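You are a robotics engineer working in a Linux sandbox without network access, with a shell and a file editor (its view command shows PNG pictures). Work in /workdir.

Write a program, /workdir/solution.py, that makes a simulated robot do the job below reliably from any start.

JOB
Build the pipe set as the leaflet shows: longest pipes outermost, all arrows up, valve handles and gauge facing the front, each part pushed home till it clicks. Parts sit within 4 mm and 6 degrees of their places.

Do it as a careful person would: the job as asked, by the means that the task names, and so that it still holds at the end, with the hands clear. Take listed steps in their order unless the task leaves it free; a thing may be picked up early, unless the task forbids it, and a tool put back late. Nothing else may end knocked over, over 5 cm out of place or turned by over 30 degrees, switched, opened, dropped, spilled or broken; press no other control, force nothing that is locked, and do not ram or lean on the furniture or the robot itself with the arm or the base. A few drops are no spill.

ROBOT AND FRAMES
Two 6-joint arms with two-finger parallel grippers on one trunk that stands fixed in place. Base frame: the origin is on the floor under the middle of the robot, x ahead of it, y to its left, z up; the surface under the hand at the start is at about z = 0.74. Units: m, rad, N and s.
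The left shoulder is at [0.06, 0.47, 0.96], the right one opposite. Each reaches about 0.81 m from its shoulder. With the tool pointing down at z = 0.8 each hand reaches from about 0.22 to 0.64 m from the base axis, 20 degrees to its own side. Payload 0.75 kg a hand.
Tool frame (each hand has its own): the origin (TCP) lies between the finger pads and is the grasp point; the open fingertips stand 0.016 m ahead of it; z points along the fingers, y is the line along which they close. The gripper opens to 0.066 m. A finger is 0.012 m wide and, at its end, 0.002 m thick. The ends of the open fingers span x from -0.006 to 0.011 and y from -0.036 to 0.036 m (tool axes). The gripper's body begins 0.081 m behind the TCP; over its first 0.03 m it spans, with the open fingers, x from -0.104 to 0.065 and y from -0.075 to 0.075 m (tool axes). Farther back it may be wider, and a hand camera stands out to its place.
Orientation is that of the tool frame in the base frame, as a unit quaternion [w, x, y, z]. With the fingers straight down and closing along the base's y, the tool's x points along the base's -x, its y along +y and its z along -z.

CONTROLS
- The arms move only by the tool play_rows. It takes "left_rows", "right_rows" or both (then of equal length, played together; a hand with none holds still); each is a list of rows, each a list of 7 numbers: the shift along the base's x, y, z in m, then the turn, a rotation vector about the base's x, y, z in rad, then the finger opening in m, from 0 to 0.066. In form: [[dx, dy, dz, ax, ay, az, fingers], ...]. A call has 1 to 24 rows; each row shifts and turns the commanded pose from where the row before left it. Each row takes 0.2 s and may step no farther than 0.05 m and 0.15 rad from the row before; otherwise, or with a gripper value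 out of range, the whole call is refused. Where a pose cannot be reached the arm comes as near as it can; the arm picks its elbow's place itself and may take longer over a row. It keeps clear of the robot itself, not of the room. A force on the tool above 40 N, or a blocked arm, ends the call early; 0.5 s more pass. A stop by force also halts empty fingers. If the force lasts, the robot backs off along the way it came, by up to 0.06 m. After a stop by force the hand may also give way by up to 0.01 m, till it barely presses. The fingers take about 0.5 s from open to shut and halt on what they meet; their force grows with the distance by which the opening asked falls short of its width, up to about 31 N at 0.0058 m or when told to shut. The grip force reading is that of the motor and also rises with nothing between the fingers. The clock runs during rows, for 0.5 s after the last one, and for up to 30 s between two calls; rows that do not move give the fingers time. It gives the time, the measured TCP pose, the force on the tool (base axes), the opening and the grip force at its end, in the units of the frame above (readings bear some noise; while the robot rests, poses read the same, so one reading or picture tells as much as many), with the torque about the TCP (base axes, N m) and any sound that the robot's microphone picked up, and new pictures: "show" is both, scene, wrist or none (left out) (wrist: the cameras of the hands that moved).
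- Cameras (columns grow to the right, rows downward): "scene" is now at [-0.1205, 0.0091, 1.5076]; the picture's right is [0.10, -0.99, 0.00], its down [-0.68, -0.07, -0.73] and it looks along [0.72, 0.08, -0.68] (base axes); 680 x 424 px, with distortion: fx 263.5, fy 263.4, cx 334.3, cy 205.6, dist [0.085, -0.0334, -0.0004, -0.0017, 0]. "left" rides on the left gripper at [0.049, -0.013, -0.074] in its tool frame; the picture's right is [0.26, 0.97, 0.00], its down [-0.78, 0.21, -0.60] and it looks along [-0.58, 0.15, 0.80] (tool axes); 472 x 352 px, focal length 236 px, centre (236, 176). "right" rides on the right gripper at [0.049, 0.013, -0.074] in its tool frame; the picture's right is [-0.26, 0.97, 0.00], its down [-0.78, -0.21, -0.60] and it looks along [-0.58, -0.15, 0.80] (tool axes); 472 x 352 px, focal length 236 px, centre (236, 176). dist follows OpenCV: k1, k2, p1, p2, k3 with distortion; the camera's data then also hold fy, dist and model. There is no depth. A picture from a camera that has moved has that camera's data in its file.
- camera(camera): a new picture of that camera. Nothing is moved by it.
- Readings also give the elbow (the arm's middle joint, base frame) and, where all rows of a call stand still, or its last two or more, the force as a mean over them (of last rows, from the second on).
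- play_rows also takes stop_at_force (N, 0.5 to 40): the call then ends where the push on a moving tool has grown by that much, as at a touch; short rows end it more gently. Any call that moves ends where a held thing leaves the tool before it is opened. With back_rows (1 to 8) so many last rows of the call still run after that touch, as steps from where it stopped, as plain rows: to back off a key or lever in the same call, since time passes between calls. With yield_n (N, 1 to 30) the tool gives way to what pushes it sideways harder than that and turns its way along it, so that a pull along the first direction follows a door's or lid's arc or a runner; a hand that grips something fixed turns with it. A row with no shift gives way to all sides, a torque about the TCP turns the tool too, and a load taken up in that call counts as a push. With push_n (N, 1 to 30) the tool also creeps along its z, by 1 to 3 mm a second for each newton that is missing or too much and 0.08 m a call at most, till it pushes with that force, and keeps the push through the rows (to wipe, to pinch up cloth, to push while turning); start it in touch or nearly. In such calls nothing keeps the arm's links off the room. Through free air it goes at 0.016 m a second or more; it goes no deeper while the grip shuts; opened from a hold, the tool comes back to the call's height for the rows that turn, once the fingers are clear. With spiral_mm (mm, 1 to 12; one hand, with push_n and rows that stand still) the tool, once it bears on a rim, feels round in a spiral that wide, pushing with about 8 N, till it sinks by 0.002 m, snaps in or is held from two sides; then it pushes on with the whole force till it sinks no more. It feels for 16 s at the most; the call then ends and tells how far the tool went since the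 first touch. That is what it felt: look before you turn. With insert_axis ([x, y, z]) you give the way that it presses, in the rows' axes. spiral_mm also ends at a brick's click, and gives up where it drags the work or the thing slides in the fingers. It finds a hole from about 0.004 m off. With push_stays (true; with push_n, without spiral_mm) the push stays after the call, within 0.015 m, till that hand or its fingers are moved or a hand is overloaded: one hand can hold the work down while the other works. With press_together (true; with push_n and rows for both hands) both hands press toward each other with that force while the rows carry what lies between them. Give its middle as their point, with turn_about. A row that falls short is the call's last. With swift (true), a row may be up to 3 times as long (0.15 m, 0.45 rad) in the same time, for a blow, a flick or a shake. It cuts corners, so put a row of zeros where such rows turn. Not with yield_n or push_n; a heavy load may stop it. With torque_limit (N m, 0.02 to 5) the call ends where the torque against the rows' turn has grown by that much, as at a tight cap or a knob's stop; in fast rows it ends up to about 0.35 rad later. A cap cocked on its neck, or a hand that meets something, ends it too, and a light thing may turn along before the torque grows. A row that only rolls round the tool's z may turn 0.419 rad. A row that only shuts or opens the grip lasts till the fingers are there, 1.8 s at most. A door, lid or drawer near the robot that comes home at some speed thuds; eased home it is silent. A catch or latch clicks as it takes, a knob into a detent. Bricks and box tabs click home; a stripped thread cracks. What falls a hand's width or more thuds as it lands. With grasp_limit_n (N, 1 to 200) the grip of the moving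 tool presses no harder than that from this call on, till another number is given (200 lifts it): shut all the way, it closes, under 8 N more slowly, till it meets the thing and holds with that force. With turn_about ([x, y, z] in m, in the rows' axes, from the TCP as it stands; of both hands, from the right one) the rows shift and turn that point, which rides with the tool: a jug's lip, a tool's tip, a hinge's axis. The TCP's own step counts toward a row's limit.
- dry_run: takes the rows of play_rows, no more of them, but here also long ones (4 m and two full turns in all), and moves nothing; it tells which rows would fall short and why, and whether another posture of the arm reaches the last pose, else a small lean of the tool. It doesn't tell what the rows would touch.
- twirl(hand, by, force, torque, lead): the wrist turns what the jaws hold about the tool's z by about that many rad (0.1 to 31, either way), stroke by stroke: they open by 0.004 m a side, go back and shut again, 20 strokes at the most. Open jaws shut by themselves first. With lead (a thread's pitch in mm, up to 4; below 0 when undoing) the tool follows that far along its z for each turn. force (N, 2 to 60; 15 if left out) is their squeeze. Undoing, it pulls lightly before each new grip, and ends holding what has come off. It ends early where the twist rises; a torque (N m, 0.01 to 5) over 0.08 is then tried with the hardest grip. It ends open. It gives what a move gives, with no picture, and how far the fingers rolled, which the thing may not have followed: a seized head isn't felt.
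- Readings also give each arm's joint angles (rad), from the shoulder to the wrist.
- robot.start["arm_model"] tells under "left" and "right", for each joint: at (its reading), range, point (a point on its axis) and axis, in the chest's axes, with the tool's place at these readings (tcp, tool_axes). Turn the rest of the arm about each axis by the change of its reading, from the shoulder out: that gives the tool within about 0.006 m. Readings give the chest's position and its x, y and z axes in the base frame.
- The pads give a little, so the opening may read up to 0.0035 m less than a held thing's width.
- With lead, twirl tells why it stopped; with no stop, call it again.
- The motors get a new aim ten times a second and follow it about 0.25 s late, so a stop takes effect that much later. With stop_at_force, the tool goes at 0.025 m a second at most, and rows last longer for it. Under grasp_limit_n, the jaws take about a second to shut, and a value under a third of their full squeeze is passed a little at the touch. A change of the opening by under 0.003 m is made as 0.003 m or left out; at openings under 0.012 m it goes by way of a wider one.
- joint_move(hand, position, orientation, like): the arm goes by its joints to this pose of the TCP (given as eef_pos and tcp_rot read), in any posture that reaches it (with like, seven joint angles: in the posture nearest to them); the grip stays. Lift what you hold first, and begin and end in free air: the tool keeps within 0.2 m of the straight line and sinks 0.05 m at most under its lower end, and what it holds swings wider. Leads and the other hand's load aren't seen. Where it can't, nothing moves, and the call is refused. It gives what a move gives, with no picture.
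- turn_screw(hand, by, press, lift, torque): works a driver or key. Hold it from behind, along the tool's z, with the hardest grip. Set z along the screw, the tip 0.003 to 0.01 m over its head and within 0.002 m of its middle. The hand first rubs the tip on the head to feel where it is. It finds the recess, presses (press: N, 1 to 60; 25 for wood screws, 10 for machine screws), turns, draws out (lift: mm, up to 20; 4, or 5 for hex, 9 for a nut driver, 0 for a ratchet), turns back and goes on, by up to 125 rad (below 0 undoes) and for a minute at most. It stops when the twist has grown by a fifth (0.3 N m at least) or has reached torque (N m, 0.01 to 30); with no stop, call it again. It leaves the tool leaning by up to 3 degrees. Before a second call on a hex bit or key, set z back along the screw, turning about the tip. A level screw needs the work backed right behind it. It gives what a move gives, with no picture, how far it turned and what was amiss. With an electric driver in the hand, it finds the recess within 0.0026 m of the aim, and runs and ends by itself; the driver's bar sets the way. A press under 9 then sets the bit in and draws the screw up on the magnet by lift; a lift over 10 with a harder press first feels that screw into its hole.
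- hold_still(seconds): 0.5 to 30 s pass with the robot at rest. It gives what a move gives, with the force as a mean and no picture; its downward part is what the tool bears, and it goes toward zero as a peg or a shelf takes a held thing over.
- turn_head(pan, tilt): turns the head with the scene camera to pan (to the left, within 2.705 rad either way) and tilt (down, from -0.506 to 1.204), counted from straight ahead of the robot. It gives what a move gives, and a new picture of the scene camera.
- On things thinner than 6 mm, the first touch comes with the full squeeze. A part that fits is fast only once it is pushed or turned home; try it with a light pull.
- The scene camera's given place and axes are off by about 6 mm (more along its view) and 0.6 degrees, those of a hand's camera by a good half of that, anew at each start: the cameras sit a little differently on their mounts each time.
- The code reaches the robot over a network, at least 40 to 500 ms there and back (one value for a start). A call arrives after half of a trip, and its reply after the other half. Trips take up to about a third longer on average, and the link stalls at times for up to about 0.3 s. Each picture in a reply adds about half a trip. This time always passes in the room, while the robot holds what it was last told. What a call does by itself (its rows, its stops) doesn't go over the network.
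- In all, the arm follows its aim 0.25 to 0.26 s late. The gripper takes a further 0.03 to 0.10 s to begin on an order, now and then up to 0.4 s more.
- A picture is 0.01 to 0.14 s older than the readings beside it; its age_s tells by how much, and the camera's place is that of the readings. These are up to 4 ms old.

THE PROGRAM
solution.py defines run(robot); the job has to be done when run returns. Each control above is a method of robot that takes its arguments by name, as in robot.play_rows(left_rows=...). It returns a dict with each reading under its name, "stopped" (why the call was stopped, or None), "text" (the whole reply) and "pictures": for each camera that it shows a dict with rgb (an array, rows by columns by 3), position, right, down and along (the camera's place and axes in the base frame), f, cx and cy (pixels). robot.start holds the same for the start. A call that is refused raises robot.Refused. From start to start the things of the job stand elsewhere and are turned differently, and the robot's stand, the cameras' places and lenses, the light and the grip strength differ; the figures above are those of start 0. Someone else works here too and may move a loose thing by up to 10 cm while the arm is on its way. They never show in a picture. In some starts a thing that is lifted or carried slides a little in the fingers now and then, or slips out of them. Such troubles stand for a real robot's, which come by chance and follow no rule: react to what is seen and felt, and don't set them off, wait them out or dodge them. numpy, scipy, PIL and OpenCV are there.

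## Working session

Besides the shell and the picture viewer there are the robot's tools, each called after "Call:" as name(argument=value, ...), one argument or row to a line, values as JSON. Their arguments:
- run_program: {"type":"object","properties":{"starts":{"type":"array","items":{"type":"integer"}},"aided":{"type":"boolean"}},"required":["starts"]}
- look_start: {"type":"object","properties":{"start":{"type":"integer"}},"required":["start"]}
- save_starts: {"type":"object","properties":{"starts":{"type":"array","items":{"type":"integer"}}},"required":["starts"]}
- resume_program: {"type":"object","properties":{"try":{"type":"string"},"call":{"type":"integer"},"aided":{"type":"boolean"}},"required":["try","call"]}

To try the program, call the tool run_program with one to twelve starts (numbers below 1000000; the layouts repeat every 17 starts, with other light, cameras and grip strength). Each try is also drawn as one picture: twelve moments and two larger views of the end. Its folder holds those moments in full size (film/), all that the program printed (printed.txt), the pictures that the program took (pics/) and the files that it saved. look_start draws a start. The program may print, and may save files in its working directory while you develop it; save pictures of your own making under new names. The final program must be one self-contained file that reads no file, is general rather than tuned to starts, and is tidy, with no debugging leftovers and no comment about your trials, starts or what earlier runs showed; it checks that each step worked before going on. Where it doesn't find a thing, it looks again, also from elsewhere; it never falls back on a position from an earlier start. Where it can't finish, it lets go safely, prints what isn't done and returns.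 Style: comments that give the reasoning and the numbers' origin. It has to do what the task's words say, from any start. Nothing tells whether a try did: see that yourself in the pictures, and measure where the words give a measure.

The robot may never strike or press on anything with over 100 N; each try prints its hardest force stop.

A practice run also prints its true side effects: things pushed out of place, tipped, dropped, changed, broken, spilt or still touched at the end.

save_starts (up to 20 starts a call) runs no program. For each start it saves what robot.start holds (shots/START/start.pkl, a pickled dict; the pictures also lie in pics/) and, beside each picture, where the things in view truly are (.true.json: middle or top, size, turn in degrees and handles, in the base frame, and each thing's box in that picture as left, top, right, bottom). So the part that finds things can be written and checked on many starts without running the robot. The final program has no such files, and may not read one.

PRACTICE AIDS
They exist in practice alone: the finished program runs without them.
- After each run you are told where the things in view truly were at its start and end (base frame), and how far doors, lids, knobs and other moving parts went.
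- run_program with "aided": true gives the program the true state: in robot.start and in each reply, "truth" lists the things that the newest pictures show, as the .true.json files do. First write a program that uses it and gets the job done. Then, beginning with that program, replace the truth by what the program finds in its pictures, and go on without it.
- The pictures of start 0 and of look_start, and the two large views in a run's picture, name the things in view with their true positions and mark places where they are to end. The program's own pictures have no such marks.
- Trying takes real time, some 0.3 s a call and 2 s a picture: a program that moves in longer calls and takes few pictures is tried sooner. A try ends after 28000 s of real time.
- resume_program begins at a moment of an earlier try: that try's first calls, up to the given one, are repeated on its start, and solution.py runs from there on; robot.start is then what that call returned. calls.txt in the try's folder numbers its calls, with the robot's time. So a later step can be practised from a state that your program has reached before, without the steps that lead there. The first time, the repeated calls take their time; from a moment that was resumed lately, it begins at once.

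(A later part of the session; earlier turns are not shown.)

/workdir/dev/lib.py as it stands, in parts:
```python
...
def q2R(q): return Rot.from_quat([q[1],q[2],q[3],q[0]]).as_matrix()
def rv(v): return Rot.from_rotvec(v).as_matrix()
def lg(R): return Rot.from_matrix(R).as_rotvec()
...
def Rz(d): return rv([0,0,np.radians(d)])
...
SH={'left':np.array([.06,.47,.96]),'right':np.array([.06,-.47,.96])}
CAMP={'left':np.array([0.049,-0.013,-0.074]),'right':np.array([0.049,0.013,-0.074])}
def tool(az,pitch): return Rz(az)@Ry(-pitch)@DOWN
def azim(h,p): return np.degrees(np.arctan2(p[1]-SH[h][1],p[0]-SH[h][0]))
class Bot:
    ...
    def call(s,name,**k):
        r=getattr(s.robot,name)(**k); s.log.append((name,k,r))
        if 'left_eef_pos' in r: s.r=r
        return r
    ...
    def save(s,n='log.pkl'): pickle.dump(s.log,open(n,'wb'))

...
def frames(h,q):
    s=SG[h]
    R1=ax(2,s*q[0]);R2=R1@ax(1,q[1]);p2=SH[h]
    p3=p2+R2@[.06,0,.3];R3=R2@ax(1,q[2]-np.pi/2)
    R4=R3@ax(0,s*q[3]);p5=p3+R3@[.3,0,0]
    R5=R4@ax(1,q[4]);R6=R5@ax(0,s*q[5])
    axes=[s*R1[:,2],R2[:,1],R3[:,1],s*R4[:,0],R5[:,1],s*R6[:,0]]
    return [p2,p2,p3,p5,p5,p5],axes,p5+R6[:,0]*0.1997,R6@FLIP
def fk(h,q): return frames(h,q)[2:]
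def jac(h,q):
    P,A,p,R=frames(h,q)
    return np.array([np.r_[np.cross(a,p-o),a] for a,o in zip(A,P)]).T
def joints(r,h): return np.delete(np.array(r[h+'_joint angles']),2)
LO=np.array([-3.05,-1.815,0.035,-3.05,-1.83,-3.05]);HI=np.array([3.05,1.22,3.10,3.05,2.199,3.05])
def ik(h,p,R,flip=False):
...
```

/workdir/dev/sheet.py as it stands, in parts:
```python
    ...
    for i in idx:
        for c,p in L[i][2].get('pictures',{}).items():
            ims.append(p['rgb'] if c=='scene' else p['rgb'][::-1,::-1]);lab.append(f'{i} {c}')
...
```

```bash
cd /workdir; ls -la --time-style=full-iso runs/005_start0 runs/005_start2 | grep -E 'solution|out.pkl|film.png'; python3 - <<'E'
import sys; sys.path.insert(0,'/workdir/dev')
from lib import *
import cv2
np.set_printoptions(precision=2,suppress=True,linewidth=200)
for run in ('005_start0','005_start2'):
  O=pickle.load(open(f'/workdir/runs/{run}/out.pkl','rb'))
  for hh in SH:
    E=[];T=[];Q=[]
    for i,(h,p,R,r) in enumerate(O):
        if h!=hh: continue
        qc=ik(h,p,R);q=joints(r,h); tau=jac(h,q).T@np.r_[r[h+'_ft_force'],r[h+'_torque']]
        E.append(qc-q);T.append(tau);Q.append(q)
        if run=='005_start0' and (i<64): print(i,p*1000,(np.array(r[h+'_eef_pos'])-p)*1000,np.round((qc-q)*1000),tau)
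    E=np.array(E);T=np.array(T)
    for j in range(6):
        k=np.polyfit(E[:,j],T[:,j],1); print(run,hh,j,k,'res',np.std(T[:,j]-np.polyval(k,E[:,j])).round(2),'err range',np.percentile(E[:,j],[0,10,50,90,100])*1000)
E
```

```text
-rw-r--r-- 1 agent agent 1240807 1970-01-01 00:00:00.000000000 +0000 film.png
-rw-r--r-- 1 agent agent  358066 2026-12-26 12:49:00.904784159 +0000 out.pkl
-rw-r--r-- 1 agent agent     960 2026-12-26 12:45:24.851799106 +0000 solution.py
-rw-r--r-- 1 agent agent 1290603 1970-01-01 00:00:00.000000000 +0000 film.png
-rw-r--r-- 1 agent agent  357784 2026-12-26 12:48:54.339276853 +0000 out.pkl
-rw-r--r-- 1 agent agent     960 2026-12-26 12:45:26.266709228 +0000 solution.py
0 [420. 250. 950.] [-0.7 -0.5  3.3] [  4.   4.   5. -16.  -9.  10.] [-0.06 -0.98 -0.55 -0.03  0.14  0.05]
1 [420. 250. 950.] [-0.8 -0.3  2.9] [  6.   2.   5. -16.  -9.  10.] [ 0.25 -0.35 -0.06  0.07  0.15  0.06]
2 [420. 250. 950.] [-1.2 -0.3  2.5] [  6.   2.   5. -16.  -9.  10.] [ 0.33 -0.56  0.01  0.14  0.3   0.08]
3 [422. 250. 950.] [-3.3 -0.2  0.6] [  3.   4.  -3. -16.  -8.  10.] [0.57 0.27 2.2  0.26 1.38 0.1 ]
4 [424. 250. 950.] [-4.2 -0.3  0.3] [  1.   3.  -4. -16. -11.   7.] [0.34 0.85 3.25 0.18 1.85 0.11]
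5 [426. 250. 950.] [-4.  -0.2  0. ] [  2.   2.  -3. -16.  -9.   9.] [ 0.05 -0.18  2.64  0.04  1.91  0.08]
6 [429. 250. 950.] [-4.2  0.2  0.5] [  2.   4.  -3. -16. -11.   8.] [0.61 0.82 3.21 0.28 1.86 0.1 ]
7 [432. 250. 950.] [-3.9  0.  -0.2] [  2.   2.  -4. -16.  -8.   9.] [0.21 0.66 3.14 0.11 1.9  0.09]
8 [436. 250. 950.] [-3.5 -0.1  0.3] [  2.   1.  -3. -16. -10.   9.] [0.64 0.43 2.83 0.26 1.79 0.08]
9 [432. 250. 950.] [0.6 0.  0.1] [  7. -10.  14. -16. -13.  14.] [ 0.36 -0.82 -2.23  0.17 -1.15  0.03]
10 [429. 250. 950.] [ 1.2  1.4 -3.4] [ 11. -16.  14. -16. -14.  17.] [-0.51  0.   -2.76 -0.27 -1.94 -0.03]
11 [426. 250. 950.] [ 1.3  2.2 -5.4] [ 14. -20.  11. -16. -13.  21.] [-0.38  0.19 -2.87 -0.34 -2.1  -0.13]
12 [424. 250. 950.] [ 1.4  2.3 -5.3] [ 13. -20.  12. -16. -12.  19.] [-0.33 -0.69 -3.57 -0.2  -2.19 -0.13]
13 [422. 250. 950.] [ 1.4  2.2 -4.9] [ 14. -21.  13. -16. -14.  21.] [-0.48 -0.02 -3.1  -0.3  -2.15 -0.11]
14 [420. 250. 950.] [ 1.6  2.2 -4.7] [ 13. -21.  14. -16. -14.  19.] [-0.67 -0.13 -3.17 -0.4  -2.13 -0.13]
15 [417. 250. 950.] [ 1.1  1.9 -4.3] [ 13. -18.  10. -16. -13.  20.] [-0.22 -0.1  -3.   -0.2  -2.06 -0.13]
16 [414. 250. 950.] [ 1.3  1.4 -4.4] [ 11. -19.  12. -16. -13.  18.] [-0.35 -0.2  -2.94 -0.25 -1.95 -0.1 ]
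17 [410. 250. 950.] [ 1.4  2.1 -3.8] [ 13. -18.  13. -16. -14.  20.] [-0.47 -0.06 -2.92 -0.31 -1.95 -0.11]
18 [420. 250. 950.] [-4.4  0.1  0.2] [  3.   4.  -5. -16.  -9.   9.] [0.4  0.53 2.94 0.18 1.83 0.08]
19 [420. 252. 950.] [-3.2 -0.3  0.2] [  1.   1.  -0. -16. -11.  10.] [ 0.31 -0.23  1.21  0.21  0.93  0.13]
20 [420. 254. 950.] [-2.2 -0.5  0.1] [  2.  -3.   5. -16. -12.   9.] [0.04 0.26 1.15 0.02 0.64 0.08]
21 [420. 256. 950.] [-1.4 -1.4  0.2] [  2.  -6.   9. -16. -14.  11.] [ 0.65 -0.47 -1.34  0.31 -0.71  0.07]
22 [420. 259. 950.] [-0.6 -1.8 -0.7] [  3. -11.  12. -16. -14.  10.] [ 0.44 -0.51 -2.18  0.29 -1.23  0.09]
23 [420. 262. 950.] [-1.1 -1.9 -2.6] [  2. -16.  12. -16. -14.   8.] [-0.01 -0.46 -2.73  0.07 -1.64  0.09]
24 [420. 266. 950.] [-0.7 -1.8 -4.3] [  3. -19.  12. -16. -15.   9.] [ 0.21  0.12 -2.98  0.18 -2.1   0.12]
25 [420. 262. 950.] [-0.7  2.3 -4.2] [ 11. -13.   3. -16. -12.  17.] [-0.62  0.43 -1.03 -0.35 -0.95 -0.07]
26 [420. 259. 950.] [-1.8  3.8 -4. ] [ 13.  -8.  -4. -16. -10.  20.] [-0.08  1.42  2.14 -0.13  0.75 -0.09]
27 [420. 256. 950.] [-1.9  3.6 -2.2] [ 12.  -3.  -4. -16. -12.  19.] [ 0.21  1.    2.67 -0.01  1.38 -0.1 ]
28 [420. 254. 950.] [-1.2  3.6  0.1] [ 13.   0.  -1. -16. -12.  20.] [-0.48  0.97  2.36 -0.31  1.17 -0.09]
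29 [420. 252. 950.] [-1.6  3.9  0.8] [ 13.   3.  -2. -16. -12.  20.] [-0.32  0.65  2.97 -0.26  1.76 -0.07]
30 [420. 250. 950.] [-1.7  3.5  0.5] [ 13.   2.  -4. -16. -10.  19.] [-0.44  0.53  2.99 -0.35  1.8  -0.12]
31 [420. 247. 950.] [-1.5  3.7  0.5] [ 14.   2.  -2. -16. -12.  20.] [-0.09  0.48  2.91 -0.13  1.8  -0.1 ]
32 [420. 244. 950.] [-2.   4.3  0.9] [ 15.   5.  -5. -16. -11.  21.] [ 0.    0.59  2.6  -0.16  1.5  -0.13]
33 [420. 240. 950.] [-1.7  3.2  0.4] [ 12.   2.  -3. -16. -11.  18.] [-0.22  0.79  3.15 -0.23  1.8  -0.11]
34 [420. 250. 950.] [-1.  -2.4 -2.2] [  3. -15.  14. -16. -16.   7.] [ 0.18 -0.06 -2.5   0.18 -1.7   0.1 ]
35 [420. 250. 952.] [-1.6 -1.  -4.1] [  4. -16.  10. -16. -13.  10.] [ 0.26  0.64 -1.05  0.17 -1.15  0.11]
36 [420. 250. 954.] [-2.2 -0.6 -5.9] [  4. -18.   5. -16. -12.  10.] [ 0.09  1.55 -0.01  0.09 -0.88  0.06]
37 [420. 250. 956.] [-2.9  0.1 -7.2] [  4. -20.   1. -16. -11.  10.] [ 0.15  1.5   0.68  0.1  -0.29  0.05]
38 [420. 250. 959.] [-3.3  0.4 -8.1] [  4. -20.  -0. -16. -13.  10.] [-0.21  2.21  1.21 -0.06 -0.3   0.08]
39 [420. 250. 962.] [-3.1  0.1 -8.4] [  4. -21.  -0. -16. -13.  10.] [ 0.14  1.88  1.01  0.11 -0.25  0.07]
40 [420. 250. 966.] [-3.4  0.5 -8.9] [  4. -19.  -4. -16. -10.  10.] [-0.    1.97  1.2   0.01 -0.19  0.01]
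41 [420. 250. 962.] [-2.3 -0.4 -4.6] [  4. -16.   7. -16. -16.  10.] [-0.04  0.95 -0.51  0.01 -0.76  0.05]
42 [420. 250. 959.] [-0.3 -1.3 -1.2] [  4. -13.  12. -16. -13.  10.] [-0.18 -0.8  -2.71 -0.05 -1.48  0.03]
43 [420. 250. 956.] [ 0.  -1.4  0.6] [  4.  -9.  15. -16. -15.  10.] [ 0.39 -0.95 -2.14  0.24 -0.98  0.05]
44 [420. 250. 954.] [-0.3 -1.   1. ] [  4.  -7.  13. -16. -16.  10.] [ 0.26 -0.66 -1.94  0.19 -1.01  0.05]
45 [420. 250. 952.] [-0.5 -1.   1.2] [  6.  -5.  11. -16. -13.  10.] [ 0.36 -0.98 -1.83  0.19 -0.75  0.05]
46 [420. 250. 950.] [-0.1 -1.   2.3] [  6.  -3.  12. -16. -14.  10.] [-0.12 -1.23 -1.99 -0.02 -0.75  0.09]
47 [420. 250. 947.] [ 0.1 -0.9  3.5] [  6.  -0.  13. -16. -14.  10.] [ 0.19 -1.48 -1.47  0.15 -0.26  0.09]
48 [420. 250. 944.] [-0.1 -1.   4.1] [  6.   1.  12. -16. -14.  10.] [ 0.16 -0.92 -0.55  0.11  0.16  0.07]
49 [420. 250. 940.] [-0.3 -0.6  4.9] [  6.   5.   9. -16. -12.  10.] [-0.04 -1.27 -1.02  0.02 -0.01  0.05]
50 [420. 250. 950.] [-3.5  1.1 -3.7] [  6.  -7.  -5. -16.  -9.  10.] [ 0.06  1.08  2.2  -0.01  0.94  0.01]
51 [421.89 248.02 959.61] [-2.49  2.98 -8.81] [ 13. -20.  -2. -22. -12.  16.] [-0.28  1.88  0.91 -0.14 -0.34 -0.08]
52 [439.56 264.21 939.44] [-0.66 -0.81  2.86] [  6.  -2.  14. -18. -20.  11.] [-0.12 -0.98 -1.45  0.01 -0.51  0.08]
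53 [385.12 246.72 931.31] [ 0.18  1.08 -2.41] [ 13. -12.   7. -23. -11.  25.] [-0.28 -0.01 -3.05 -0.11 -1.99 -0.08]
54 [426.17 265.64 948.07] [-3.87  0.86  0.53] [  6.   7.  -8. -21.  -8.  21.] [ 0.28  0.58  2.94  0.19  1.72 -0.06]
55 [433.55 251.41 938.85] [-1.85 -0.41  4.25] [  4.   5.   6. -17. -13.  10.] [ 0.26 -1.19 -0.42  0.17  0.34  0.11]
56 [404.86 246.86 947.61] [-0.06  0.94 -4.81] [ 12. -18.   9. -20. -13.  22.] [-0.26  0.46 -1.53 -0.14 -1.39 -0.08]
57 [410.19 248.06 961.76] [-1.79  3.14 -7.06] [ 12. -14.  -3. -19.  -9.  23.] [-0.6   1.74  0.56 -0.25 -0.4  -0.1 ]
58 [440.19 261.72 953.97] [-3.59  0.78  1.23] [  5.   6.  -6. -18.  -9.   7.] [ 0.21  0.71  3.13 -0.03  1.91  0.08]
59 [447.02 269.73 955.36] [-0.32 -1.43 -5.06] [  3. -20.  12. -15. -14.   2.] [ 0.13 -0.08 -3.14  0.31 -2.17  0.12]
60 [400.67 255.93 956.45] [ 0.73  0.77 -3.45] [ 13. -16.   9. -20.  -8.  25.] [ 0.1   0.2  -2.57 -0.03 -1.81 -0.08]
61 [413.45 232.45 976.09] [-3.35 -0.25 -0.39] [  4.  -1.  -1. -20. -12.   7.] [0.57 0.41 2.79 0.18 1.78 0.11]
62 [443.75 269.81 959.5 ] [-0.45  0.19  2.6 ] [  6.   0.   7. -16. -10.   7.] [-0.13 -1.42 -1.47  0.02 -0.29  0.05]
63 [500. 100. 930.] [-2.1  3.6 -3.4] [ 11.  -2.  -1. -42. -21.  44.] [-0.09  0.35  3.14 -0.09  1.97 -0.08]
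005_start0 left 0 [-65.1    0.46] res 0.29 err range [ 0.13  2.06  5.55 13.16 14.59]
005_start0 left 1 [-42.15  -0.07] res 0.96 err range [-28.16 -25.55  -9.72   2.4    6.5 ]
005_start0 left 2 [-264.89    0.8 ] res 1.09 err range [-18.03  -6.46   3.95  12.62  16.87]
005_start0 left 3 [0.78 0.02] res 0.16 err range [-73.43 -42.18 -23.26 -16.   -14.5 ]
005_start0 left 4 [120.86   1.52] res 1.3 err range [-23.   -17.97 -12.97  -8.83   1.24]
005_start0 left 5 [-1.87  0.05] res 0.07 err range [ 2.23  9.   25.31 45.59 81.17]
005_start0 right 0 [-54.27   0.2 ] res 0.28 err range [-1.24  0.33  5.26  8.62 11.49]
005_start0 right 1 [-33.86   0.01] res 1.03 err range [-24.55 -20.24   5.27   7.98  12.45]
005_start0 right 2 [-183.57   -0.79] res 1.51 err range [-27.71 -23.68  -5.2   11.87  13.89]
005_start0 right 3 [1.14 0.05] res 0.17 err range [-45.48 -35.2  -19.86 -10.71  -7.  ]
005_start0 right 4 [29.89  0.46] res 1.51 err range [-14.2   -9.83  -3.     5.81  12.51]
005_start0 right 5 [-2.52  0.09] res 0.09 err range [-1.3   1.33 16.26 39.98 50.82]
005_start2 left 0 [-62.5    0.54] res 0.34 err range [ 0.86  3.84  7.55 14.75 16.59]
005_start2 left 1 [-24.93   0.25] res 1.09 err range [-23.73 -19.86  -5.75   7.53  12.5 ]
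005_start2 left 2 [-251.52   -0.02] res 1.29 err range [-25.07 -12.31   0.52  11.17  18.87]
005_start2 left 3 [1.02 0.03] res 0.17 err range [-78.43 -47.08 -25.64 -21.   -15.56]
005_start2 left 4 [193.79   2.29] res 1.38 err range [-19.76 -16.2  -12.98  -8.52   3.24]
005_start2 left 5 [-2.16  0.07] res 0.08 err range [ 6.23  9.   27.31 52.23 84.17]
005_start2 right 0 [-48.46   0.31] res 0.29 err range [-1.95  1.17  4.92  9.84 11.18]
005_start2 right 1 [-36.25   0.17] res 0.87 err range [-21.69 -16.54   3.93  12.68  15.9 ]
005_start2 right 2 [-236.82   -1.29] res 1.44 err range [-19.68 -17.25  -9.11   1.1   12.99]
005_start2 right 3 [1.96 0.08] res 0.13 err range [-70.64 -43.2  -21.5  -14.71 -13.55]
005_start2 right 4 [97.84  0.77] res 1.4 err range [-12.83 -11.07  -4.51   1.8    4.07]
005_start2 right 5 [-1.49  0.06] res 0.07 err range [ 1.02  5.   23.26 42.33 74.82]
```

```bash
cd /workdir; cat > dev/boxpose.py <<'E'
import sys; sys.path.insert(0,'/workdir/dev')
from lib import *
from scipy.optimize import least_squares
def shape(t,mode):
    c=np.array(t['centre']);s=np.array(t['size'])/2
    if mode=='cyl':
        a=np.linspace(0,2*np.pi,32,endpoint=False)
        P=np.array([[np.cos(x)*s[0],np.sin(x)*s[1],z*s[2]] for x in a for z in(-1,1)])
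    else: P=np.array([[x,y,z] for x in(-1,1) for y in(-1,1) for z in(-1,1)])*s
    return c+P@Rz(t['yaw']).T
def solve(pic,truth,mode='box'):
    R0=np.array([pic['right'],pic['down'],pic['along']]).T;p0=np.array(pic['position'])
    T=[t for t in truth if t['tilt']==0 and 'box' in t]
    def res(x):
        R=rv(x[3:])@R0;p=p0+x[:3];o=[]
        for t in T:
            q=(shape(t,mode)-p)@R
            if q[:,2].min()<.02: continue
            u=q[:,:2]/q[:,2:]*pic['f']+[pic['cx'],pic['cy']]
            bb=np.r_[u.min(0),u.max(0)];b=np.array(t['box'],float)
            ok=np.array([b[0]>0,b[1]>0,b[2]<471,b[3]<351])
            o+=list((bb-b)[ok])
        return np.r_[o,x[:3]*10]
    s=least_squares(res,np.zeros(6),loss='soft_l1')
    return s.x,s.fun[:-3],R0,p0
if __name__=='__main__':
    np.set_printoptions(precision=1,suppress=True,linewidth=200)
    L=pickle.load(open('/workdir/runs/004_start0/log.pkl','rb'))
    print(type(L[3][2]['truth']),str(L[3][2]['truth'])[:700])
E
python3 dev/boxpose.py; ls runs/004_start0/pics | head -12
```

```text
<class 'list'> [{'name': 'riser board', 'centre': [0.509, 0.032, 0.777], 'size': [0.41, 0.1, 0.075], 'yaw': -94.0, 'tilt': 0, 'foot_top_z': [0.74, 0.815]}, {'name': 'red taped copper pipe', 'centre': [0.473, 0.438, 0.792], 'size': [0.015, 0.015, 0.094], 'yaw': -109.0, 'tilt': 0, 'foot_top_z': [0.745, 0.839]}, {'name': 'blue taped copper pipe', 'centre': [0.441, 0.343, 0.786], 'size': [0.015, 0.015, 0.082], 'yaw': -109.0, 'tilt': 0, 'foot_top_z': [0.745, 0.827]}, {'name': 'long copper pipe', 'centre': [0.55, 0.465, 0.804], 'size': [0.015, 0.015, 0.118], 'yaw': -109.0, 'tilt': 0, 'foot_top_z': [0.745, 0.863]}, {'name': 'long plastic pipe', 'centre': [0.534, 0.417, 0.804], 'size': [0.015, 0.015, 0.118], 'yaw'
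000_left.json
000_left.png
000_right.json
000_right.png
000_scene.json
000_scene.png
002_left.json
002_left.png
004_left.json
004_left.png
005_left.json
005_left.png
```

```bash
cd /workdir; python3 - <<'E'
import sys,json; sys.path.insert(0,'/workdir/dev')
from boxpose import *
np.set_printoptions(precision=1,suppress=True,linewidth=200)
for i in range(17):
    for h in SH:
        pic=json.load(open(f'shots/{i}/pics/000_{h}.json'));tr=json.load(open(f'shots/{i}/pics/000_{h}.true.json'))['things']
        x,f,R0,p0=solve(pic,tr,'box')
        print(i,h,len(f),'rms',f.std().round(2),x[:3]*1000,np.degrees(x[3:]))
E
```

```text
0 left 23 rms 10.86 [-11.8  19.3  13.2] [-6.8  1.1  2.8]
0 right 19 rms 7.65 [-27.2 -22.    8.6] [ 3.9 -4.6  3.6]
1 left 16 rms 5.41 [19.1 71.4 43.1] [-14.4   2.2   4.8]Traceback (most recent call last):
  File "<stdin>", line 7, in <module>
  File "/workdir/dev/boxpose.py", line 24, in solve
    s=least_squares(res,np.zeros(6),loss='soft_l1')
    return func(*args, **kwargs)
    result = trf(vector_fun.fun, vector_fun.jac, x0, f0, J0, lb, ub, ftol, xtol,
                 gtol, max_nfev, x_scale, loss_function, tr_solver,
                 tr_options.copy(), verbose, callback=callback_wrapped)
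    return trf_no_bounds(
        fun, jac, x0, f0, J0, ftol, xtol, gtol, max_nfev, x_scale,
        loss_function, tr_solver, tr_options, verbose, callback=callback)
    cost_new = loss_function(f_new, cost_only=True)
    loss(z, rho, cost_only=cost_only)
    ~~~~^^^^^^^^^^^^^^^^^^^^^^^^^^^^^
    rho[0] = 2 * (t**0.5 - 1)
    ~~~^^^
ValueError: could not broadcast input array from shape (10,) into shape (18,)
```

```bash
cd /workdir; cat >> dev/lib.py <<'E'

def best_ik(h,p,R,near):
    c=[q for q in (ik(h,p,R),ik(h,p,R,True)) if q is not None and (q>LO).all() and (q<HI).all()]
    return min(c,key=lambda q:np.abs(q-near).sum()) if c else None
def jrows(h,q0,q1,w,v=0.04,a=0.13):
    n=1
    while True:
        P=[fk(h,q0+(q1-q0)*k/n) for k in range(n+1)]
        rows=[list(b[0]-c[0])+list(lg(b[1]@c[1].T))+[w] for c,b in zip(P,P[1:])]
        if all(np.linalg.norm(r[:3])<v and np.linalg.norm(r[3:6])<a for r in rows) and np.abs(q1-q0).max()/n<0.2: return rows
        n+=1
def jgo(s,h,p,R,still=1,w=None,**k):
    if w is not None: s.w[h]=w
    q0=joints(s.r,h);q1=best_ik(h,p,R,q0)
    if q1 is None: print('no ik',h,p); return None
    rows=jrows(h,q0,q1,s.w[h])+[[0]*6+[s.w[h]]]*still
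    while len(rows)>24:
        s.call('play_rows',**{h+'_rows':rows[:20]}); rows=rows[20:]
    r=s.call('play_rows',**{h+'_rows':rows},**k)
    e=joints(r,h)-q1
    if np.abs(e).max()>0.1: print('OFF',len(s.log)-1,np.round(q0,2),np.round(q1,2),np.round(e,2),notes(r))
    return r
Bot.jgo=jgo
def notes(r): return [l for l in r['text'].split('\n') if not l.startswith(('left_','right_','chest','head','time','left joints','right joints'))]
def viewpose(h,tgt,dist,pitch,daz=0,px=(0,-0.25),roll=0):
    tgt=np.array(tgt); R=tool(azim(h,tgt)+daz,pitch)@Rz(roll)
    sg=1 if h=='left' else -1
    al=np.array([-.58,.15*sg,.8]); dn=np.array([-.78,.21*sg,-.6]); rt=np.array([.26*sg,.97,0])
    d=al+px[1]*dn+px[0]*rt; d/=np.linalg.norm(d)
    return tgt-R@(d*dist+CAMP[h]),R
E
cat > solution.py <<'E'
import sys; sys.path.insert(0,'/workdir/dev')
from lib import *
def run(robot):
    b=Bot(robot); t0=time.time(); rng=np.random.default_rng(1)
    T={t['name']:t for t in robot.start['truth']}
    c=np.array(T['riser board']['centre'])
    b.jgo('right',[.3,-.4,1.0],tool(20,0))
    for h,s in (('left',1),('right',-1)):
        n=0
        while n<30:
            k=n//10
            tgt=c+[[0.0,.3*s,0],[0.02,.12*s,0],[0.02,0,0]][k]+rng.normal(0,[.03,.03,0])
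            p,R=viewpose(h,tgt,rng.uniform(.2,.36),rng.uniform(-15,45),rng.uniform(-15,40)*s,px=(0,-.1),roll=rng.uniform(-25,25))
            q=best_ik(h,p,R,joints(b.r,h))
            if q is None or p[2]<.91 or p[0]>.58 or abs(q[3])>2 or q[2]<.4: continue
            b.jgo(h,p,R,show='wrist');n+=1
        b.jgo(h,[.3,.4*s,1.0],tool(-20*s,0))
    b.save(); print(time.time()-t0)
E
```

```text
(no output)
```

Call:
run_program(
  starts=[0,7,8],
  aided=true,
)

```text
start 0: the program ran to its end; ended at 154 s after 63 calls; force stops 0; side effects: none; picture: runs/006_start0/film.png
truly, at the start (base frame, m): riser board middle [0.509, 0.032, 0.777], turned -94.0 degrees; red taped copper pipe middle [0.473, 0.438, 0.792], turned -109.0 degrees; blue taped copper pipe middle [0.441, 0.343, 0.786], turned -109.0 degrees; long copper pipe middle [0.55, 0.465, 0.804], turned -109.0 degrees; long plastic pipe middle [0.534, 0.417, 0.804], turned -109.0 degrees; red collet cover middle [0.368, 0.263, 0.747], turned 143.0 degrees; red collet cover middle [0.368, -0.039, 0.747], turned -54.0 degrees; blue collet cover middle [0.348, 0.456, 0.747], turned 124.0 degrees; blue collet cover middle [0.316, -0.276, 0.747], turned 38.0 degrees; red service valve middle [0.51, -0.298, 0.79], turned -82.0 degrees; blue service valve middle [0.53, -0.432, 0.79], turned -82.0 degrees; check valve middle [0.523, -0.385, 0.767], turned 76.0 degrees; push-on gauge middle [0.619, -0.429, 0.803], turned -82.0 degrees; red taped plastic pipe middle [0.518, 0.37, 0.786], turned -109.0 degrees; blue taped plastic pipe middle [0.489, 0.485, 0.792], turned -109.0 degrees; grey blanking plug middle [0.379, 0.029, 0.749], turned 173.0 degrees
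truly, at the end (base frame, m): riser board middle [0.509, 0.032, 0.777], turned -94.0 degrees; red taped copper pipe middle [0.473, 0.438, 0.792], turned -109.0 degrees; blue taped copper pipe middle [0.441, 0.343, 0.786], turned -109.0 degrees; long copper pipe middle [0.55, 0.465, 0.804], turned -109.0 degrees; long plastic pipe middle [0.534, 0.417, 0.804], turned -109.0 degrees; red collet cover middle [0.368, 0.263, 0.747], turned 143.0 degrees; red collet cover middle [0.368, -0.039, 0.747], turned -54.0 degrees; blue collet cover middle [0.348, 0.456, 0.747], turned 124.0 degrees; blue collet cover middle [0.316, -0.276, 0.747], turned 38.0 degrees; red service valve middle [0.51, -0.298, 0.79], turned -82.0 degrees; blue service valve middle [0.53, -0.432, 0.79], turned -82.0 degrees; check valve middle [0.523, -0.385, 0.767], turned 76.0 degrees; push-on gauge middle [0.619, -0.429, 0.803], turned -82.0 degrees; red taped plastic pipe middle [0.518, 0.37, 0.786], turned -109.0 degrees; blue taped plastic pipe middle [0.489, 0.485, 0.792], turned -109.0 degrees; grey blanking plug middle [0.379, 0.029, 0.749], turned 173.0 degrees
OFF 57 [ 0.87  0.2   1.79  0.06  0.76 -0.26] [ 1.2   0.95  0.48 -0.25  1.55  1.28] [ 0.01  0.07 -0.13 -0.03  0.08 -0.03] []
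147.66261839866638

start 7: the program ran to its end; ended at 148 s after 63 calls; force stops 0; side effects: none; picture: runs/006_start7/film.png
truly, at the start (base frame, m): riser board middle [0.532, 0.012, 0.777], turned -88.0 degrees; red taped copper pipe middle [0.448, 0.389, 0.792], turned -88.0 degrees; blue taped copper pipe middle [0.451, 0.289, 0.786], turned -88.0 degrees; long copper pipe middle [0.511, 0.44, 0.804], turned -88.0 degrees; long plastic pipe middle [0.512, 0.39, 0.804], turned -88.0 degrees; red collet cover middle [0.289, 0.29, 0.747], turned -168.0 degrees; red collet cover middle [0.421, -0.084, 0.747], turned 13.0 degrees; blue collet cover middle [0.418, 0.081, 0.747], turned -64.0 degrees; blue collet cover middle [0.339, -0.038, 0.747], turned 50.0 degrees; red service valve middle [0.395, -0.139, 0.754], turned 79.0 degrees; blue service valve middle [0.43, -0.419, 0.79], turned -110.0 degrees; check valve middle [0.457, -0.356, 0.793], turned -110.0 degrees; push-on gauge middle [0.51, -0.458, 0.803], turned -110.0 degrees; red taped plastic pipe middle [0.513, 0.34, 0.786], turned -88.0 degrees; blue taped plastic pipe middle [0.447, 0.439, 0.792], turned -88.0 degrees; grey blanking plug middle [0.57, 0.413, 0.749], turned -84.0 degrees
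truly, at the end (base frame, m): riser board middle [0.532, 0.012, 0.777], turned -88.0 degrees; red taped copper pipe middle [0.448, 0.389, 0.792], turned -88.0 degrees; blue taped copper pipe middle [0.451, 0.289, 0.786], turned -88.0 degrees; long copper pipe middle [0.511, 0.44, 0.804], turned -88.0 degrees; long plastic pipe middle [0.512, 0.39, 0.804], turned -88.0 degrees; red collet cover middle [0.289, 0.29, 0.747], turned -168.0 degrees; red collet cover middle [0.421, -0.084, 0.747], turned 13.0 degrees; blue collet cover middle [0.418, 0.081, 0.747], turned -64.0 degrees; blue collet cover middle [0.339, -0.038, 0.747], turned 50.0 degrees; red service valve middle [0.395, -0.139, 0.754], turned 79.0 degrees; blue service valve middle [0.43, -0.419, 0.79], turned -110.0 degrees; check valve middle [0.457, -0.356, 0.793], turned -110.0 degrees; push-on gauge middle [0.51, -0.458, 0.803], turned -110.0 degrees; red taped plastic pipe middle [0.513, 0.34, 0.786], turned -88.0 degrees; blue taped plastic pipe middle [0.447, 0.439, 0.792], turned -88.0 degrees; grey blanking plug middle [0.57, 0.413, 0.749], turned -84.0 degrees
148.8727195262909

start 8: the program ran to its end; ended at 140 s after 63 calls; force stops 0; side effects: none; picture: runs/006_start8/film.png
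truly, at the start (base frame, m): riser board middle [0.495, 0.02, 0.777], turned -90.0 degrees; red taped copper pipe middle [0.388, 0.386, 0.792], turned -78.0 degrees; blue taped copper pipe middle [0.409, 0.289, 0.786], turned -78.0 degrees; long copper pipe middle [0.44, 0.449, 0.804], turned -78.0 degrees; long plastic pipe middle [0.451, 0.4, 0.804], turned -78.0 degrees; red collet cover middle [0.579, 0.038, 0.747], turned 50.0 degrees; red collet cover middle [0.314, -0.155, 0.747], turned -19.0 degrees; blue collet cover middle [0.32, 0.201, 0.747], turned 116.0 degrees; blue collet cover middle [0.261, -0.037, 0.747], turned -12.0 degrees; red service valve middle [0.399, -0.176, 0.754], turned 84.0 degrees; blue service valve middle [0.456, -0.414, 0.79], turned -115.0 degrees; check valve middle [0.489, -0.354, 0.793], turned -115.0 degrees; push-on gauge middle [0.533, -0.46, 0.803], turned -115.0 degrees; red taped plastic pipe middle [0.461, 0.351, 0.786], turned -78.0 degrees; blue taped plastic pipe middle [0.378, 0.435, 0.792], turned -78.0 degrees; grey blanking plug middle [0.346, -0.02, 0.749], turned -114.0 degrees
truly, at the end (base frame, m): riser board middle [0.495, 0.02, 0.777], turned -90.0 degrees; red taped copper pipe middle [0.388, 0.386, 0.792], turned -78.0 degrees; blue taped copper pipe middle [0.409, 0.289, 0.786], turned -78.0 degrees; long copper pipe middle [0.44, 0.449, 0.804], turned -78.0 degrees; long plastic pipe middle [0.451, 0.4, 0.804], turned -78.0 degrees; red collet cover middle [0.579, 0.038, 0.747], turned 50.0 degrees; red collet cover middle [0.314, -0.155, 0.747], turned -19.0 degrees; blue collet cover middle [0.32, 0.201, 0.747], turned 116.0 degrees; blue collet cover middle [0.261, -0.037, 0.747], turned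 -12.0 degrees; red service valve middle [0.399, -0.176, 0.754], turned 84.0 degrees; blue service valve middle [0.456, -0.414, 0.79], turned -115.0 degrees; check valve middle [0.489, -0.354, 0.793], turned -115.0 degrees; push-on gauge middle [0.533, -0.46, 0.803], turned -115.0 degrees; red taped plastic pipe middle [0.461, 0.351, 0.786], turned -78.0 degrees; blue taped plastic pipe middle [0.378, 0.435, 0.792], turned -78.0 degrees; grey blanking plug middle [0.346, -0.02, 0.749], turned -114.0 degrees
142.24188590049744
```

```bash
cd /workdir; cat > dev/sfm.py <<'E'
import sys; sys.path.insert(0,'/workdir/dev')
from lib import *
import cv2, scipy.sparse as sp, scipy.sparse.linalg as spl
def views(run):
    L=pickle.load(open(f'/workdir/runs/{run}/log.pkl','rb'));V=[]
    for i,(n,k,r) in enumerate(L):
        for h,p in r.get('pictures',{}).items():
            if h=='scene':continue
            R=np.array([p['right'],p['down'],p['along']]).T; u,_,vt=np.linalg.svd(R)
            V.append(dict(i=i,h=h,im=p['rgb'],R0=u@vt,p0=np.array(p['position']),r=r,f=p['f'],c=np.array([p['cx'],p['cy']]),prev=L[max(i-1,0)][2]))
    return V
def sfm(V):
    sift=cv2.SIFT_create(contrastThreshold=0.025,enable_precise_upscale=True)
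    for h in SH:
        W=[v for v in V if v['h']==h]
        if not W: continue
        mx=np.percentile([cv2.GaussianBlur(v['im'],(0,0),1).max(2) for v in W],85,axis=0)
        mask=cv2.erode((mx>105).astype(np.uint8),np.ones((7,7)))
        for v in W:
            k,d=sift.detectAndCompute(cv2.cvtColor(v['im'],cv2.COLOR_RGB2GRAY),mask)
            v['u']=(np.array([x.pt for x in k])+.5-v['c'])/v['f']; v['d']=np.sqrt(d/d.sum(1,keepdims=True))
            v['R']=v['R0'].copy();v['p']=v['p0'].copy()
    par={}
    def find(a):
        while par.setdefault(a,a)!=a: a=par[a]
        return a
    for a,A in enumerate(V):
        for b,B in enumerate(V[:a]):
            S=A['d']@B['d'].T; j=S.argmax(1); s=np.sort(S,1)[:,-2:]; d=np.sqrt(2-2*s.clip(0,1))
            ok=(d[:,1]<.75*d[:,0])&(S.argmax(0)[j]==np.arange(len(j)))
            ia=np.where(ok)[0];ib=j[ok]
            if len(ia)<20: continue
            E,m=cv2.findEssentialMat(A['u'][ia],B['u'][ib],np.eye(3),cv2.USAC_MAGSAC,.999,.8/236)
            if m is None or m.sum()<18: continue
            for x,y in zip(ia[m[:,0]>0],ib[m[:,0]>0]): par[find((a,x))]=find((b,y))
    tr={}
    for k in list(par): tr.setdefault(find(k),[]).append(k)
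    tr=[t for t in tr.values() if len(t)>=3 and len({a for a,_ in t})==len(t)]
    X=[];obs=[]
    for t in tr:
        A=np.zeros((3,3));b=np.zeros(3)
        for a,x in t:
            d=V[a]['R']@np.r_[V[a]['u'][x],1];d/=np.linalg.norm(d);M=np.eye(3)-np.outer(d,d);A+=M;b+=M@V[a]['p']
        if np.linalg.eigvalsh(A)[0]<.01: continue
        P=np.linalg.solve(A,b)
        if min(((P-V[a]['p'])@V[a]['R'])[2] for a,_ in t)<.1: continue
        obs+=[(a,len(X),*V[a]['u'][x]) for a,x in t];X.append(P)
    X=np.array(X);obs=np.array(obs);ci=obs[:,0].astype(int);pi=obs[:,1].astype(int);n=len(V)
    for it in range(40):
        R=np.array([v['R'] for v in V])[ci];p=np.array([v['p'] for v in V])[ci]
        d=X[pi]-p;q=np.einsum('nij,ni->nj',R,d);z=np.maximum(q[:,2:],.03);r=(q[:,:2]/z-obs[:,2:])*236
        Jq=np.zeros((len(q),2,3));Jq[:,0,0]=Jq[:,1,1]=236/z[:,0];Jq[:,:,2]=-236*q[:,:2]/z**2
        JX=Jq@R.transpose(0,2,1);Jw=np.cross(JX,d[:,None,:])
        sc=max(.5,20*.8**it);w=1/np.sqrt(1+(r**2).sum(1)/sc**2)/.3
        vals=np.concatenate([-JX,Jw,JX],2)*w[:,None,None]
        cols=np.concatenate([ci[:,None]*6+np.arange(6),6*n+pi[:,None]*3+np.arange(3)],1)[:,None,:].repeat(2,1)
        rows=np.arange(2*len(q)).reshape(-1,2,1).repeat(9,2)
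        J=sp.csr_matrix((vals.ravel(),(rows.ravel(),cols.ravel())),shape=(2*len(q),6*n+3*len(X)))
        pw=np.r_[np.tile([1/.02**2]*3+[1/.1**2]*3,n),np.full(3*len(X),100)]
        pe=np.r_[np.concatenate([np.r_[v['p']-v['p0'],lg(v['R']@v['R0'].T)] for v in V]),np.zeros(3*len(X))]
        dx=-spl.spsolve((J.T@J+sp.diags(pw)).tocsc(),J.T@(r*w[:,None]).ravel()+pw*pe)
        for k,v in enumerate(V): v['p']=v['p']+dx[6*k:6*k+3];v['R']=rv(dx[6*k+3:6*k+6])@v['R']
        X+=dx[6*n:].reshape(-1,3)
    e=np.linalg.norm(r,axis=1)
    for k,v in enumerate(V): v['n']=int(((ci==k)&(e<1)).sum()); del v['d']
    print(len(X),len(obs),np.median(e),(e<1).mean())
    return X
if __name__=='__main__':
    for run in sys.argv[1:]:
        V=views(run);X=sfm(V);pickle.dump((V,X),open(f'/workdir/runs/{run}/sfm.pkl','wb'))
E
time python3 dev/sfm.py 006_start0 006_start7 006_start8
python3 - <<'E'
import sys; sys.path.insert(0,'/workdir/dev')
from lib import *
np.set_printoptions(precision=1,suppress=True,linewidth=200)
V,X=pickle.load(open('/workdir/runs/006_start0/sfm.pkl','rb'))
for v in V[::2]:
    h=v['h'];Rt=q2R(v['r'][h+'_tcp_rot']);dR=v['R']@v['R0'].T
    tcp=v['p']+dR@(np.array(v['r'][h+'_eef_pos'])-v['p0'])
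    print(v['i'],h,v['n'],(tcp-v['r'][h+'_eef_pos'])*1000,np.degrees(lg(dR)),np.degrees(Rt.T@lg(dR)))
E
```

```text
1308 8422 0.2678268032717398 0.8192828306815483
766 4586 0.23449388325806075 0.8438726559092892
1099 6195 0.26407972808408725 0.8145278450363196
0 right 40 [-7.   5.4 -4.3] [ 2.  -2.5  0.9] [-2.  -2.5 -0.9]
2 left 271 [11.3 -6.2  2.9] [-4.1 -0.1  3.3] [ 3.6 -1.6 -3.4]
4 left 156 [11.1 -6.   2.5] [-3.6 -0.2  4. ] [ 3.2 -1.9 -3.8]
6 left 168 [11.2 -7.5  2.5] [-3.7 -0.5  3.1] [ 2.6 -3.  -2.9]
8 left 147 [ 9.4 -5.8  2.3] [-3.4  0.2  2.9] [ 3.9 -1.  -1.9]
10 left 135 [ 8.7 -3.8  2.2] [-3.7  0.6  3.3] [ 4.   1.2 -2.8]
12 left 259 [5.  2.  0.7] [-3.8  3.3  3.9] [ 1.7  2.5 -5.6]
14 left 118 [ 6.7 -3.7  2.1] [-4.1  1.5  3.3] [ 4.  -0.4 -3.7]
16 left 127 [ 3.3 -2.6 -0.6] [-3.4  1.6  1.6] [ 4.   0.5 -0.8]
18 left 173 [ 2.5 -1.7  0. ] [-3.5  2.4  1.4] [ 3.8  2.  -1. ]
20 left 94 [11.3 -2.4  6.3] [-3.7  1.6  4.5] [ 1.8 -1.9 -5.5]
22 left 62 [ 0.3 -4.6 -0.1] [-3.9  1.4  2.5] [ 3.2 -2.6 -2.5]
24 left 139 [ 5.5 -3.6  2.9] [-3.8  2.6  3.3] [ 3.8  0.3 -4.2]
26 left 107 [ 3.2 -2.6  2.1] [-3.5  3.3  3. ] [ 4.   1.6 -3.7]
28 left 81 [ 5.1 -5.1  2.5] [-3.9  2.4  2.9] [ 4.  -1.2 -3.5]
30 left 157 [ 2.  -1.4  0.6] [-3.5  3.1  2.3] [ 3.6  2.8 -2.6]
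33 right 54 [-6.7 -1.6 -5. ] [ 0.9 -3.1  0.5] [ 1.9 -2.5 -0.8]
35 right 60 [-5.8  0.5 -6.6] [ 1.5 -2.9  0.9] [ 1.  -3.1 -0.9]
37 right 25 [4.8 4.8 0.9] [0.6 0.2 0.9] [-0.6  0.1 -1. ]
39 right 8 [ 3.6  0.4 -3. ] [1.5 0.2 1.1] [-1.2 -0.6 -1.3]
41 right 47 [-13.    2.9  -6. ] [ 2.5 -4.9  1. ] [-3.2 -4.5 -1. ]
43 right 48 [-9.   8.6 -0.6] [ 1.9 -1.6  1.3] [-1.9 -1.9 -0.7]
45 right 162 [-5.1  4.6  0.8] [ 2.2 -2.   0.8] [-0.7 -2.9 -0.8]
47 right 122 [-5.8  4.8 -0. ] [ 2.  -2.1  0.9] [-0.8 -2.8 -0.8]
49 right 85 [-4.4  5.  -0.2] [ 2.4 -1.7  0.9] [-2.1 -2.1 -0.9]
51 right 102 [-5.   1.  -0.4] [ 2.  -2.5  0.6] [ 1.  -3.  -0.8]
53 right 121 [-8.2  7.3  2.2] [ 2.  -1.4  1.2] [-1.8 -1.9 -0.8]
55 right 133 [-5.7  2.5  0.4] [ 2.1 -2.3  0.8] [ 0.4 -3.2 -0.8]
57 right 101 [-5.5  8.7  3.6] [ 2.  -1.4  1.2] [-2.3 -1.2 -0.6]
59 right 139 [-5.9  7.4  2.1] [ 1.9 -1.6  1. ] [-2.  -1.7 -0.6]
61 right 45 [-4.9  0.2  0.9] [ 1.9 -2.5  0.6] [ 1.4 -2.8 -0.7]
real	2m38.257s
user	3m0.664s
sys	0m4.484s
```

```bash
cd /workdir; cat > dev/kinfit.py <<'E'
import sys; sys.path.insert(0,'/workdir/dev')
from lib import *
from scipy.optimize import least_squares
np.set_printoptions(precision=2,suppress=True,linewidth=200)
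def grav(h,q):
    P,A,p,R=frames(h,q)
    cs=[((P[1]+P[2])/2+(P[2]-P[1])*.2,.79,1),(P[2]+(P[3]-P[2])*.35,.32,2),(P[2]+(P[3]-P[2])*.8,.41,3),(P[3]+(p-P[3])*.2,.12,4),(P[3]+(p-P[3])*.5,.55,5)]
    return np.array([sum(np.cross(c-P[j],[0,0,-9.81*m])@A[j] for c,m,k in cs if k>=j) for j in range(6)])
def fit(run,use):
    V,X=pickle.load(open(f'/workdir/runs/{run}/sfm.pkl','rb'))
    V=[v for v in V if v['n']>=40]
    for v in V:
        h=v['h'];v['q']=joints(v['r'],h);v['g']=grav(h,v['q']);v['s']=np.sign(v['q']-joints(v['prev'],h))
        v['pt'],v['Rt']=fk(h,v['q']); v['pc']=v['Rt'].T@(v['p0']-v['r'][h+'_eef_pos']);v['Rc']=v['Rt'].T@v['R0']
    def pred(v,x):
        y=x[7:].reshape(2,-1)[int(v['h']=='right')]
        q=v['q']+y[:6]+y[12:18]*v['g']+y[18:24]*v['s']+y[24:30]*np.tanh(v['g']/.1)+y[30:36]*np.sin(v['q'])+y[36:42]*np.cos(v['q'])
        p,R=fk(v['h'],q);p=p-v['pt']+v['r'][v['h']+'_eef_pos']
        return p+R@(v['pc']+y[6:9]),R@rv(y[9:12])@v['Rc']
    sig=np.r_[[.05]*3,[.1]*3,.1,np.tile(np.r_[[.05]*6,[.004]*3,[.006]*3,[.02*use[0]]*6,[.02*use[1]]*6,[.02*use[2]]*6,[.03*use[3]]*12],2)]+1e-7
    def res(z):
        x=z*sig;o=[]
        for v in V:
            p,R=pred(v,x);G=rv(x[3:6]);c=np.array([.5,0,.8])
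            o+=list(np.r_[(c+G@(v['p']-c)*(1+x[6])+x[:3]-p)/.001,lg(G@v['R']@R.T)/.003])
        return np.r_[o,z]
    s=least_squares(res,np.zeros(len(sig)),loss='soft_l1',max_nfev=8);x=s.x*sig
    r=s.fun[:6*len(V)].reshape(-1,6)*np.r_[1,1,1,[np.degrees(.003)]*3]
    print(run,use,'mad',np.median(abs(r),0)*1.48,'glob',x[:3]*1000,np.degrees(x[3:6]),x[6].round(4))
    for y in x[7:].reshape(2,-1):
        print('   dq',np.degrees(y[:6]),'mount',y[6:9]*1000,np.degrees(y[9:12]))
        for k,nm in enumerate(('compl','dir','gsign','sin','cos')):
            if use[min(k,3)]: print('      ',nm,np.degrees(y[12+6*k:18+6*k]))
    return V,r,x
if __name__=='__main__':
  for run in ('006_start0','006_start7','006_start8'):
    for use in ((0,0,0,0),(1,1,1,0)): fit(run,use)
E
time python3 dev/kinfit.py
```

```text
006_start0 (0, 0, 0, 0) mad [0.99 1.4  1.35 0.17 0.32 0.12] glob [ 4.44  6.11 12.79] [-0.21 -0.59  1.19] -0.0057
   dq [-1.9  -0.75 -0.93  3.88  0.    1.63] mount [-0.63  0.24 -0.26] [ 0.04  0.02 -0.02]
   dq [ 0.92 -0.83 -0.49 -0.58 -1.82 -0.91] mount [0.68 0.17 0.32] [-0.   -0.03 -0.01]
006_start0 (1, 1, 1, 0) mad [0.84 1.65 1.22 0.19 0.31 0.37] glob [ 5.24  4.89 14.75] [-0.27 -0.73  1.26] -0.007
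   dq [-1.75 -0.41 -0.57  3.82  0.33  1.6 ] mount [-0.57  0.25 -0.32] [ 0.03  0.03 -0.02]
       compl [ 0.   -0.01 -0.27  0.01 -0.   -0.  ]
       dir [-0.02  0.05 -0.01  0.05  0.01 -0.11]
       gsign [-0.   -0.07 -0.09  0.07  0.01  0.  ]
   dq [ 0.86 -0.28 -0.18 -0.74 -1.65 -0.97] mount [0.64 0.16 0.37] [-0.   -0.03 -0.01]
       compl [-0.   -0.1  -0.08 -0.01 -0.01  0.  ]
       dir [ 0.03  0.03  0.01  0.01 -0.08  0.  ]
       gsign [-0.   -0.04 -0.03 -0.09 -0.06  0.  ]
006_start7 (0, 0, 0, 0) mad [1.1  1.94 1.55 0.15 0.44 0.13] glob [-4.23  4.02  2.93] [-1.23  1.48  1.69] -0.0108
   dq [-2.11 -0.28 -0.23  6.45  1.76  0.22] mount [ 0.44 -0.18 -0.82] [ 0.02  0.03 -0.  ]
   dq [ 1.19  0.6  -0.12 -4.34 -1.95 -0.12] mount [0.17 0.25 0.76] [ 0.05 -0.02 -0.  ]
006_start7 (1, 1, 1, 0) mad [1.28 1.46 2.84 0.52 0.55 0.22] glob [-5.1   4.87 -5.57] [-0.98  2.16  1.84] -0.0064
   dq [-2.32 -0.   -0.15  6.66  1.83  0.09] mount [ 0.67 -0.2  -0.74] [ 0.01  0.03 -0.  ]
       compl [ 0.    0.05 -0.07  0.03  0.03 -0.  ]
       dir [ 0.05 -0.03  0.   -0.06  0.06  0.02]
       gsign [-0.   -0.   -0.02  0.19  0.25 -0.  ]
   dq [ 1.03  0.29 -0.05 -4.31 -1.58  0.11] mount [0.15 0.22 0.63] [ 0.05 -0.02  0.  ]
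       compl [ 0.    0.15 -0.03 -0.01 -0.03  0.  ]
       dir [ 0.   -0.07  0.01  0.09  0.09  0.07]
       gsign [ 0.    0.05 -0.01 -0.09 -0.21 -0.  ]
006_start8 (0, 0, 0, 0) mad [0.61 0.38 0.67 0.09 0.12 0.06] glob [ 4.35 10.99 -0.55] [ 1.96 -0.99  0.07] 0.0036
   dq [ 0.27 -0.05 -0.07 -2.71 -0.42  1.03] mount [ 6.59  0.09 -4.21] [-0.3  -0.03 -0.03]
   dq [-0.78  0.44 -0.16  2.68 -1.94  0.1 ] mount [-2.66  0.13  1.51] [ 0.14  0.11 -0.  ]
006_start8 (1, 1, 1, 0) mad [1.21 1.8  1.15 0.16 0.23 0.09] glob [3.81 8.42 1.9 ] [ 1.82 -0.95 -0.18] -0.0008
   dq [ 0.65 -0.5  -0.06 -2.82 -0.06  1.19] mount [ 2.01  0.01 -1.  ] [-0.07 -0.03 -0.02]
       compl [ 0.   -0.    0.05  0.02 -0.   -0.  ]
       dir [0.06 0.03 0.04 0.01 0.04 0.08]
       gsign [ 0.   -0.08 -0.01  0.03  0.02  0.  ]
   dq [-0.88 -0.04 -0.36  2.41 -0.97  0.24] mount [-1.05  0.07  0.36] [0.01 0.02 0.  ]
       compl [-0.    0.1  -0.16  0.01  0.01  0.  ]
       dir [-0.06 -0.09 -0.05  0.08 -0.17 -0.16]
       gsign [ 0.   -0.01 -0.06  0.08  0.02  0.  ]
real	0m21.348s
user	0m25.204s
sys	0m0.127s
```

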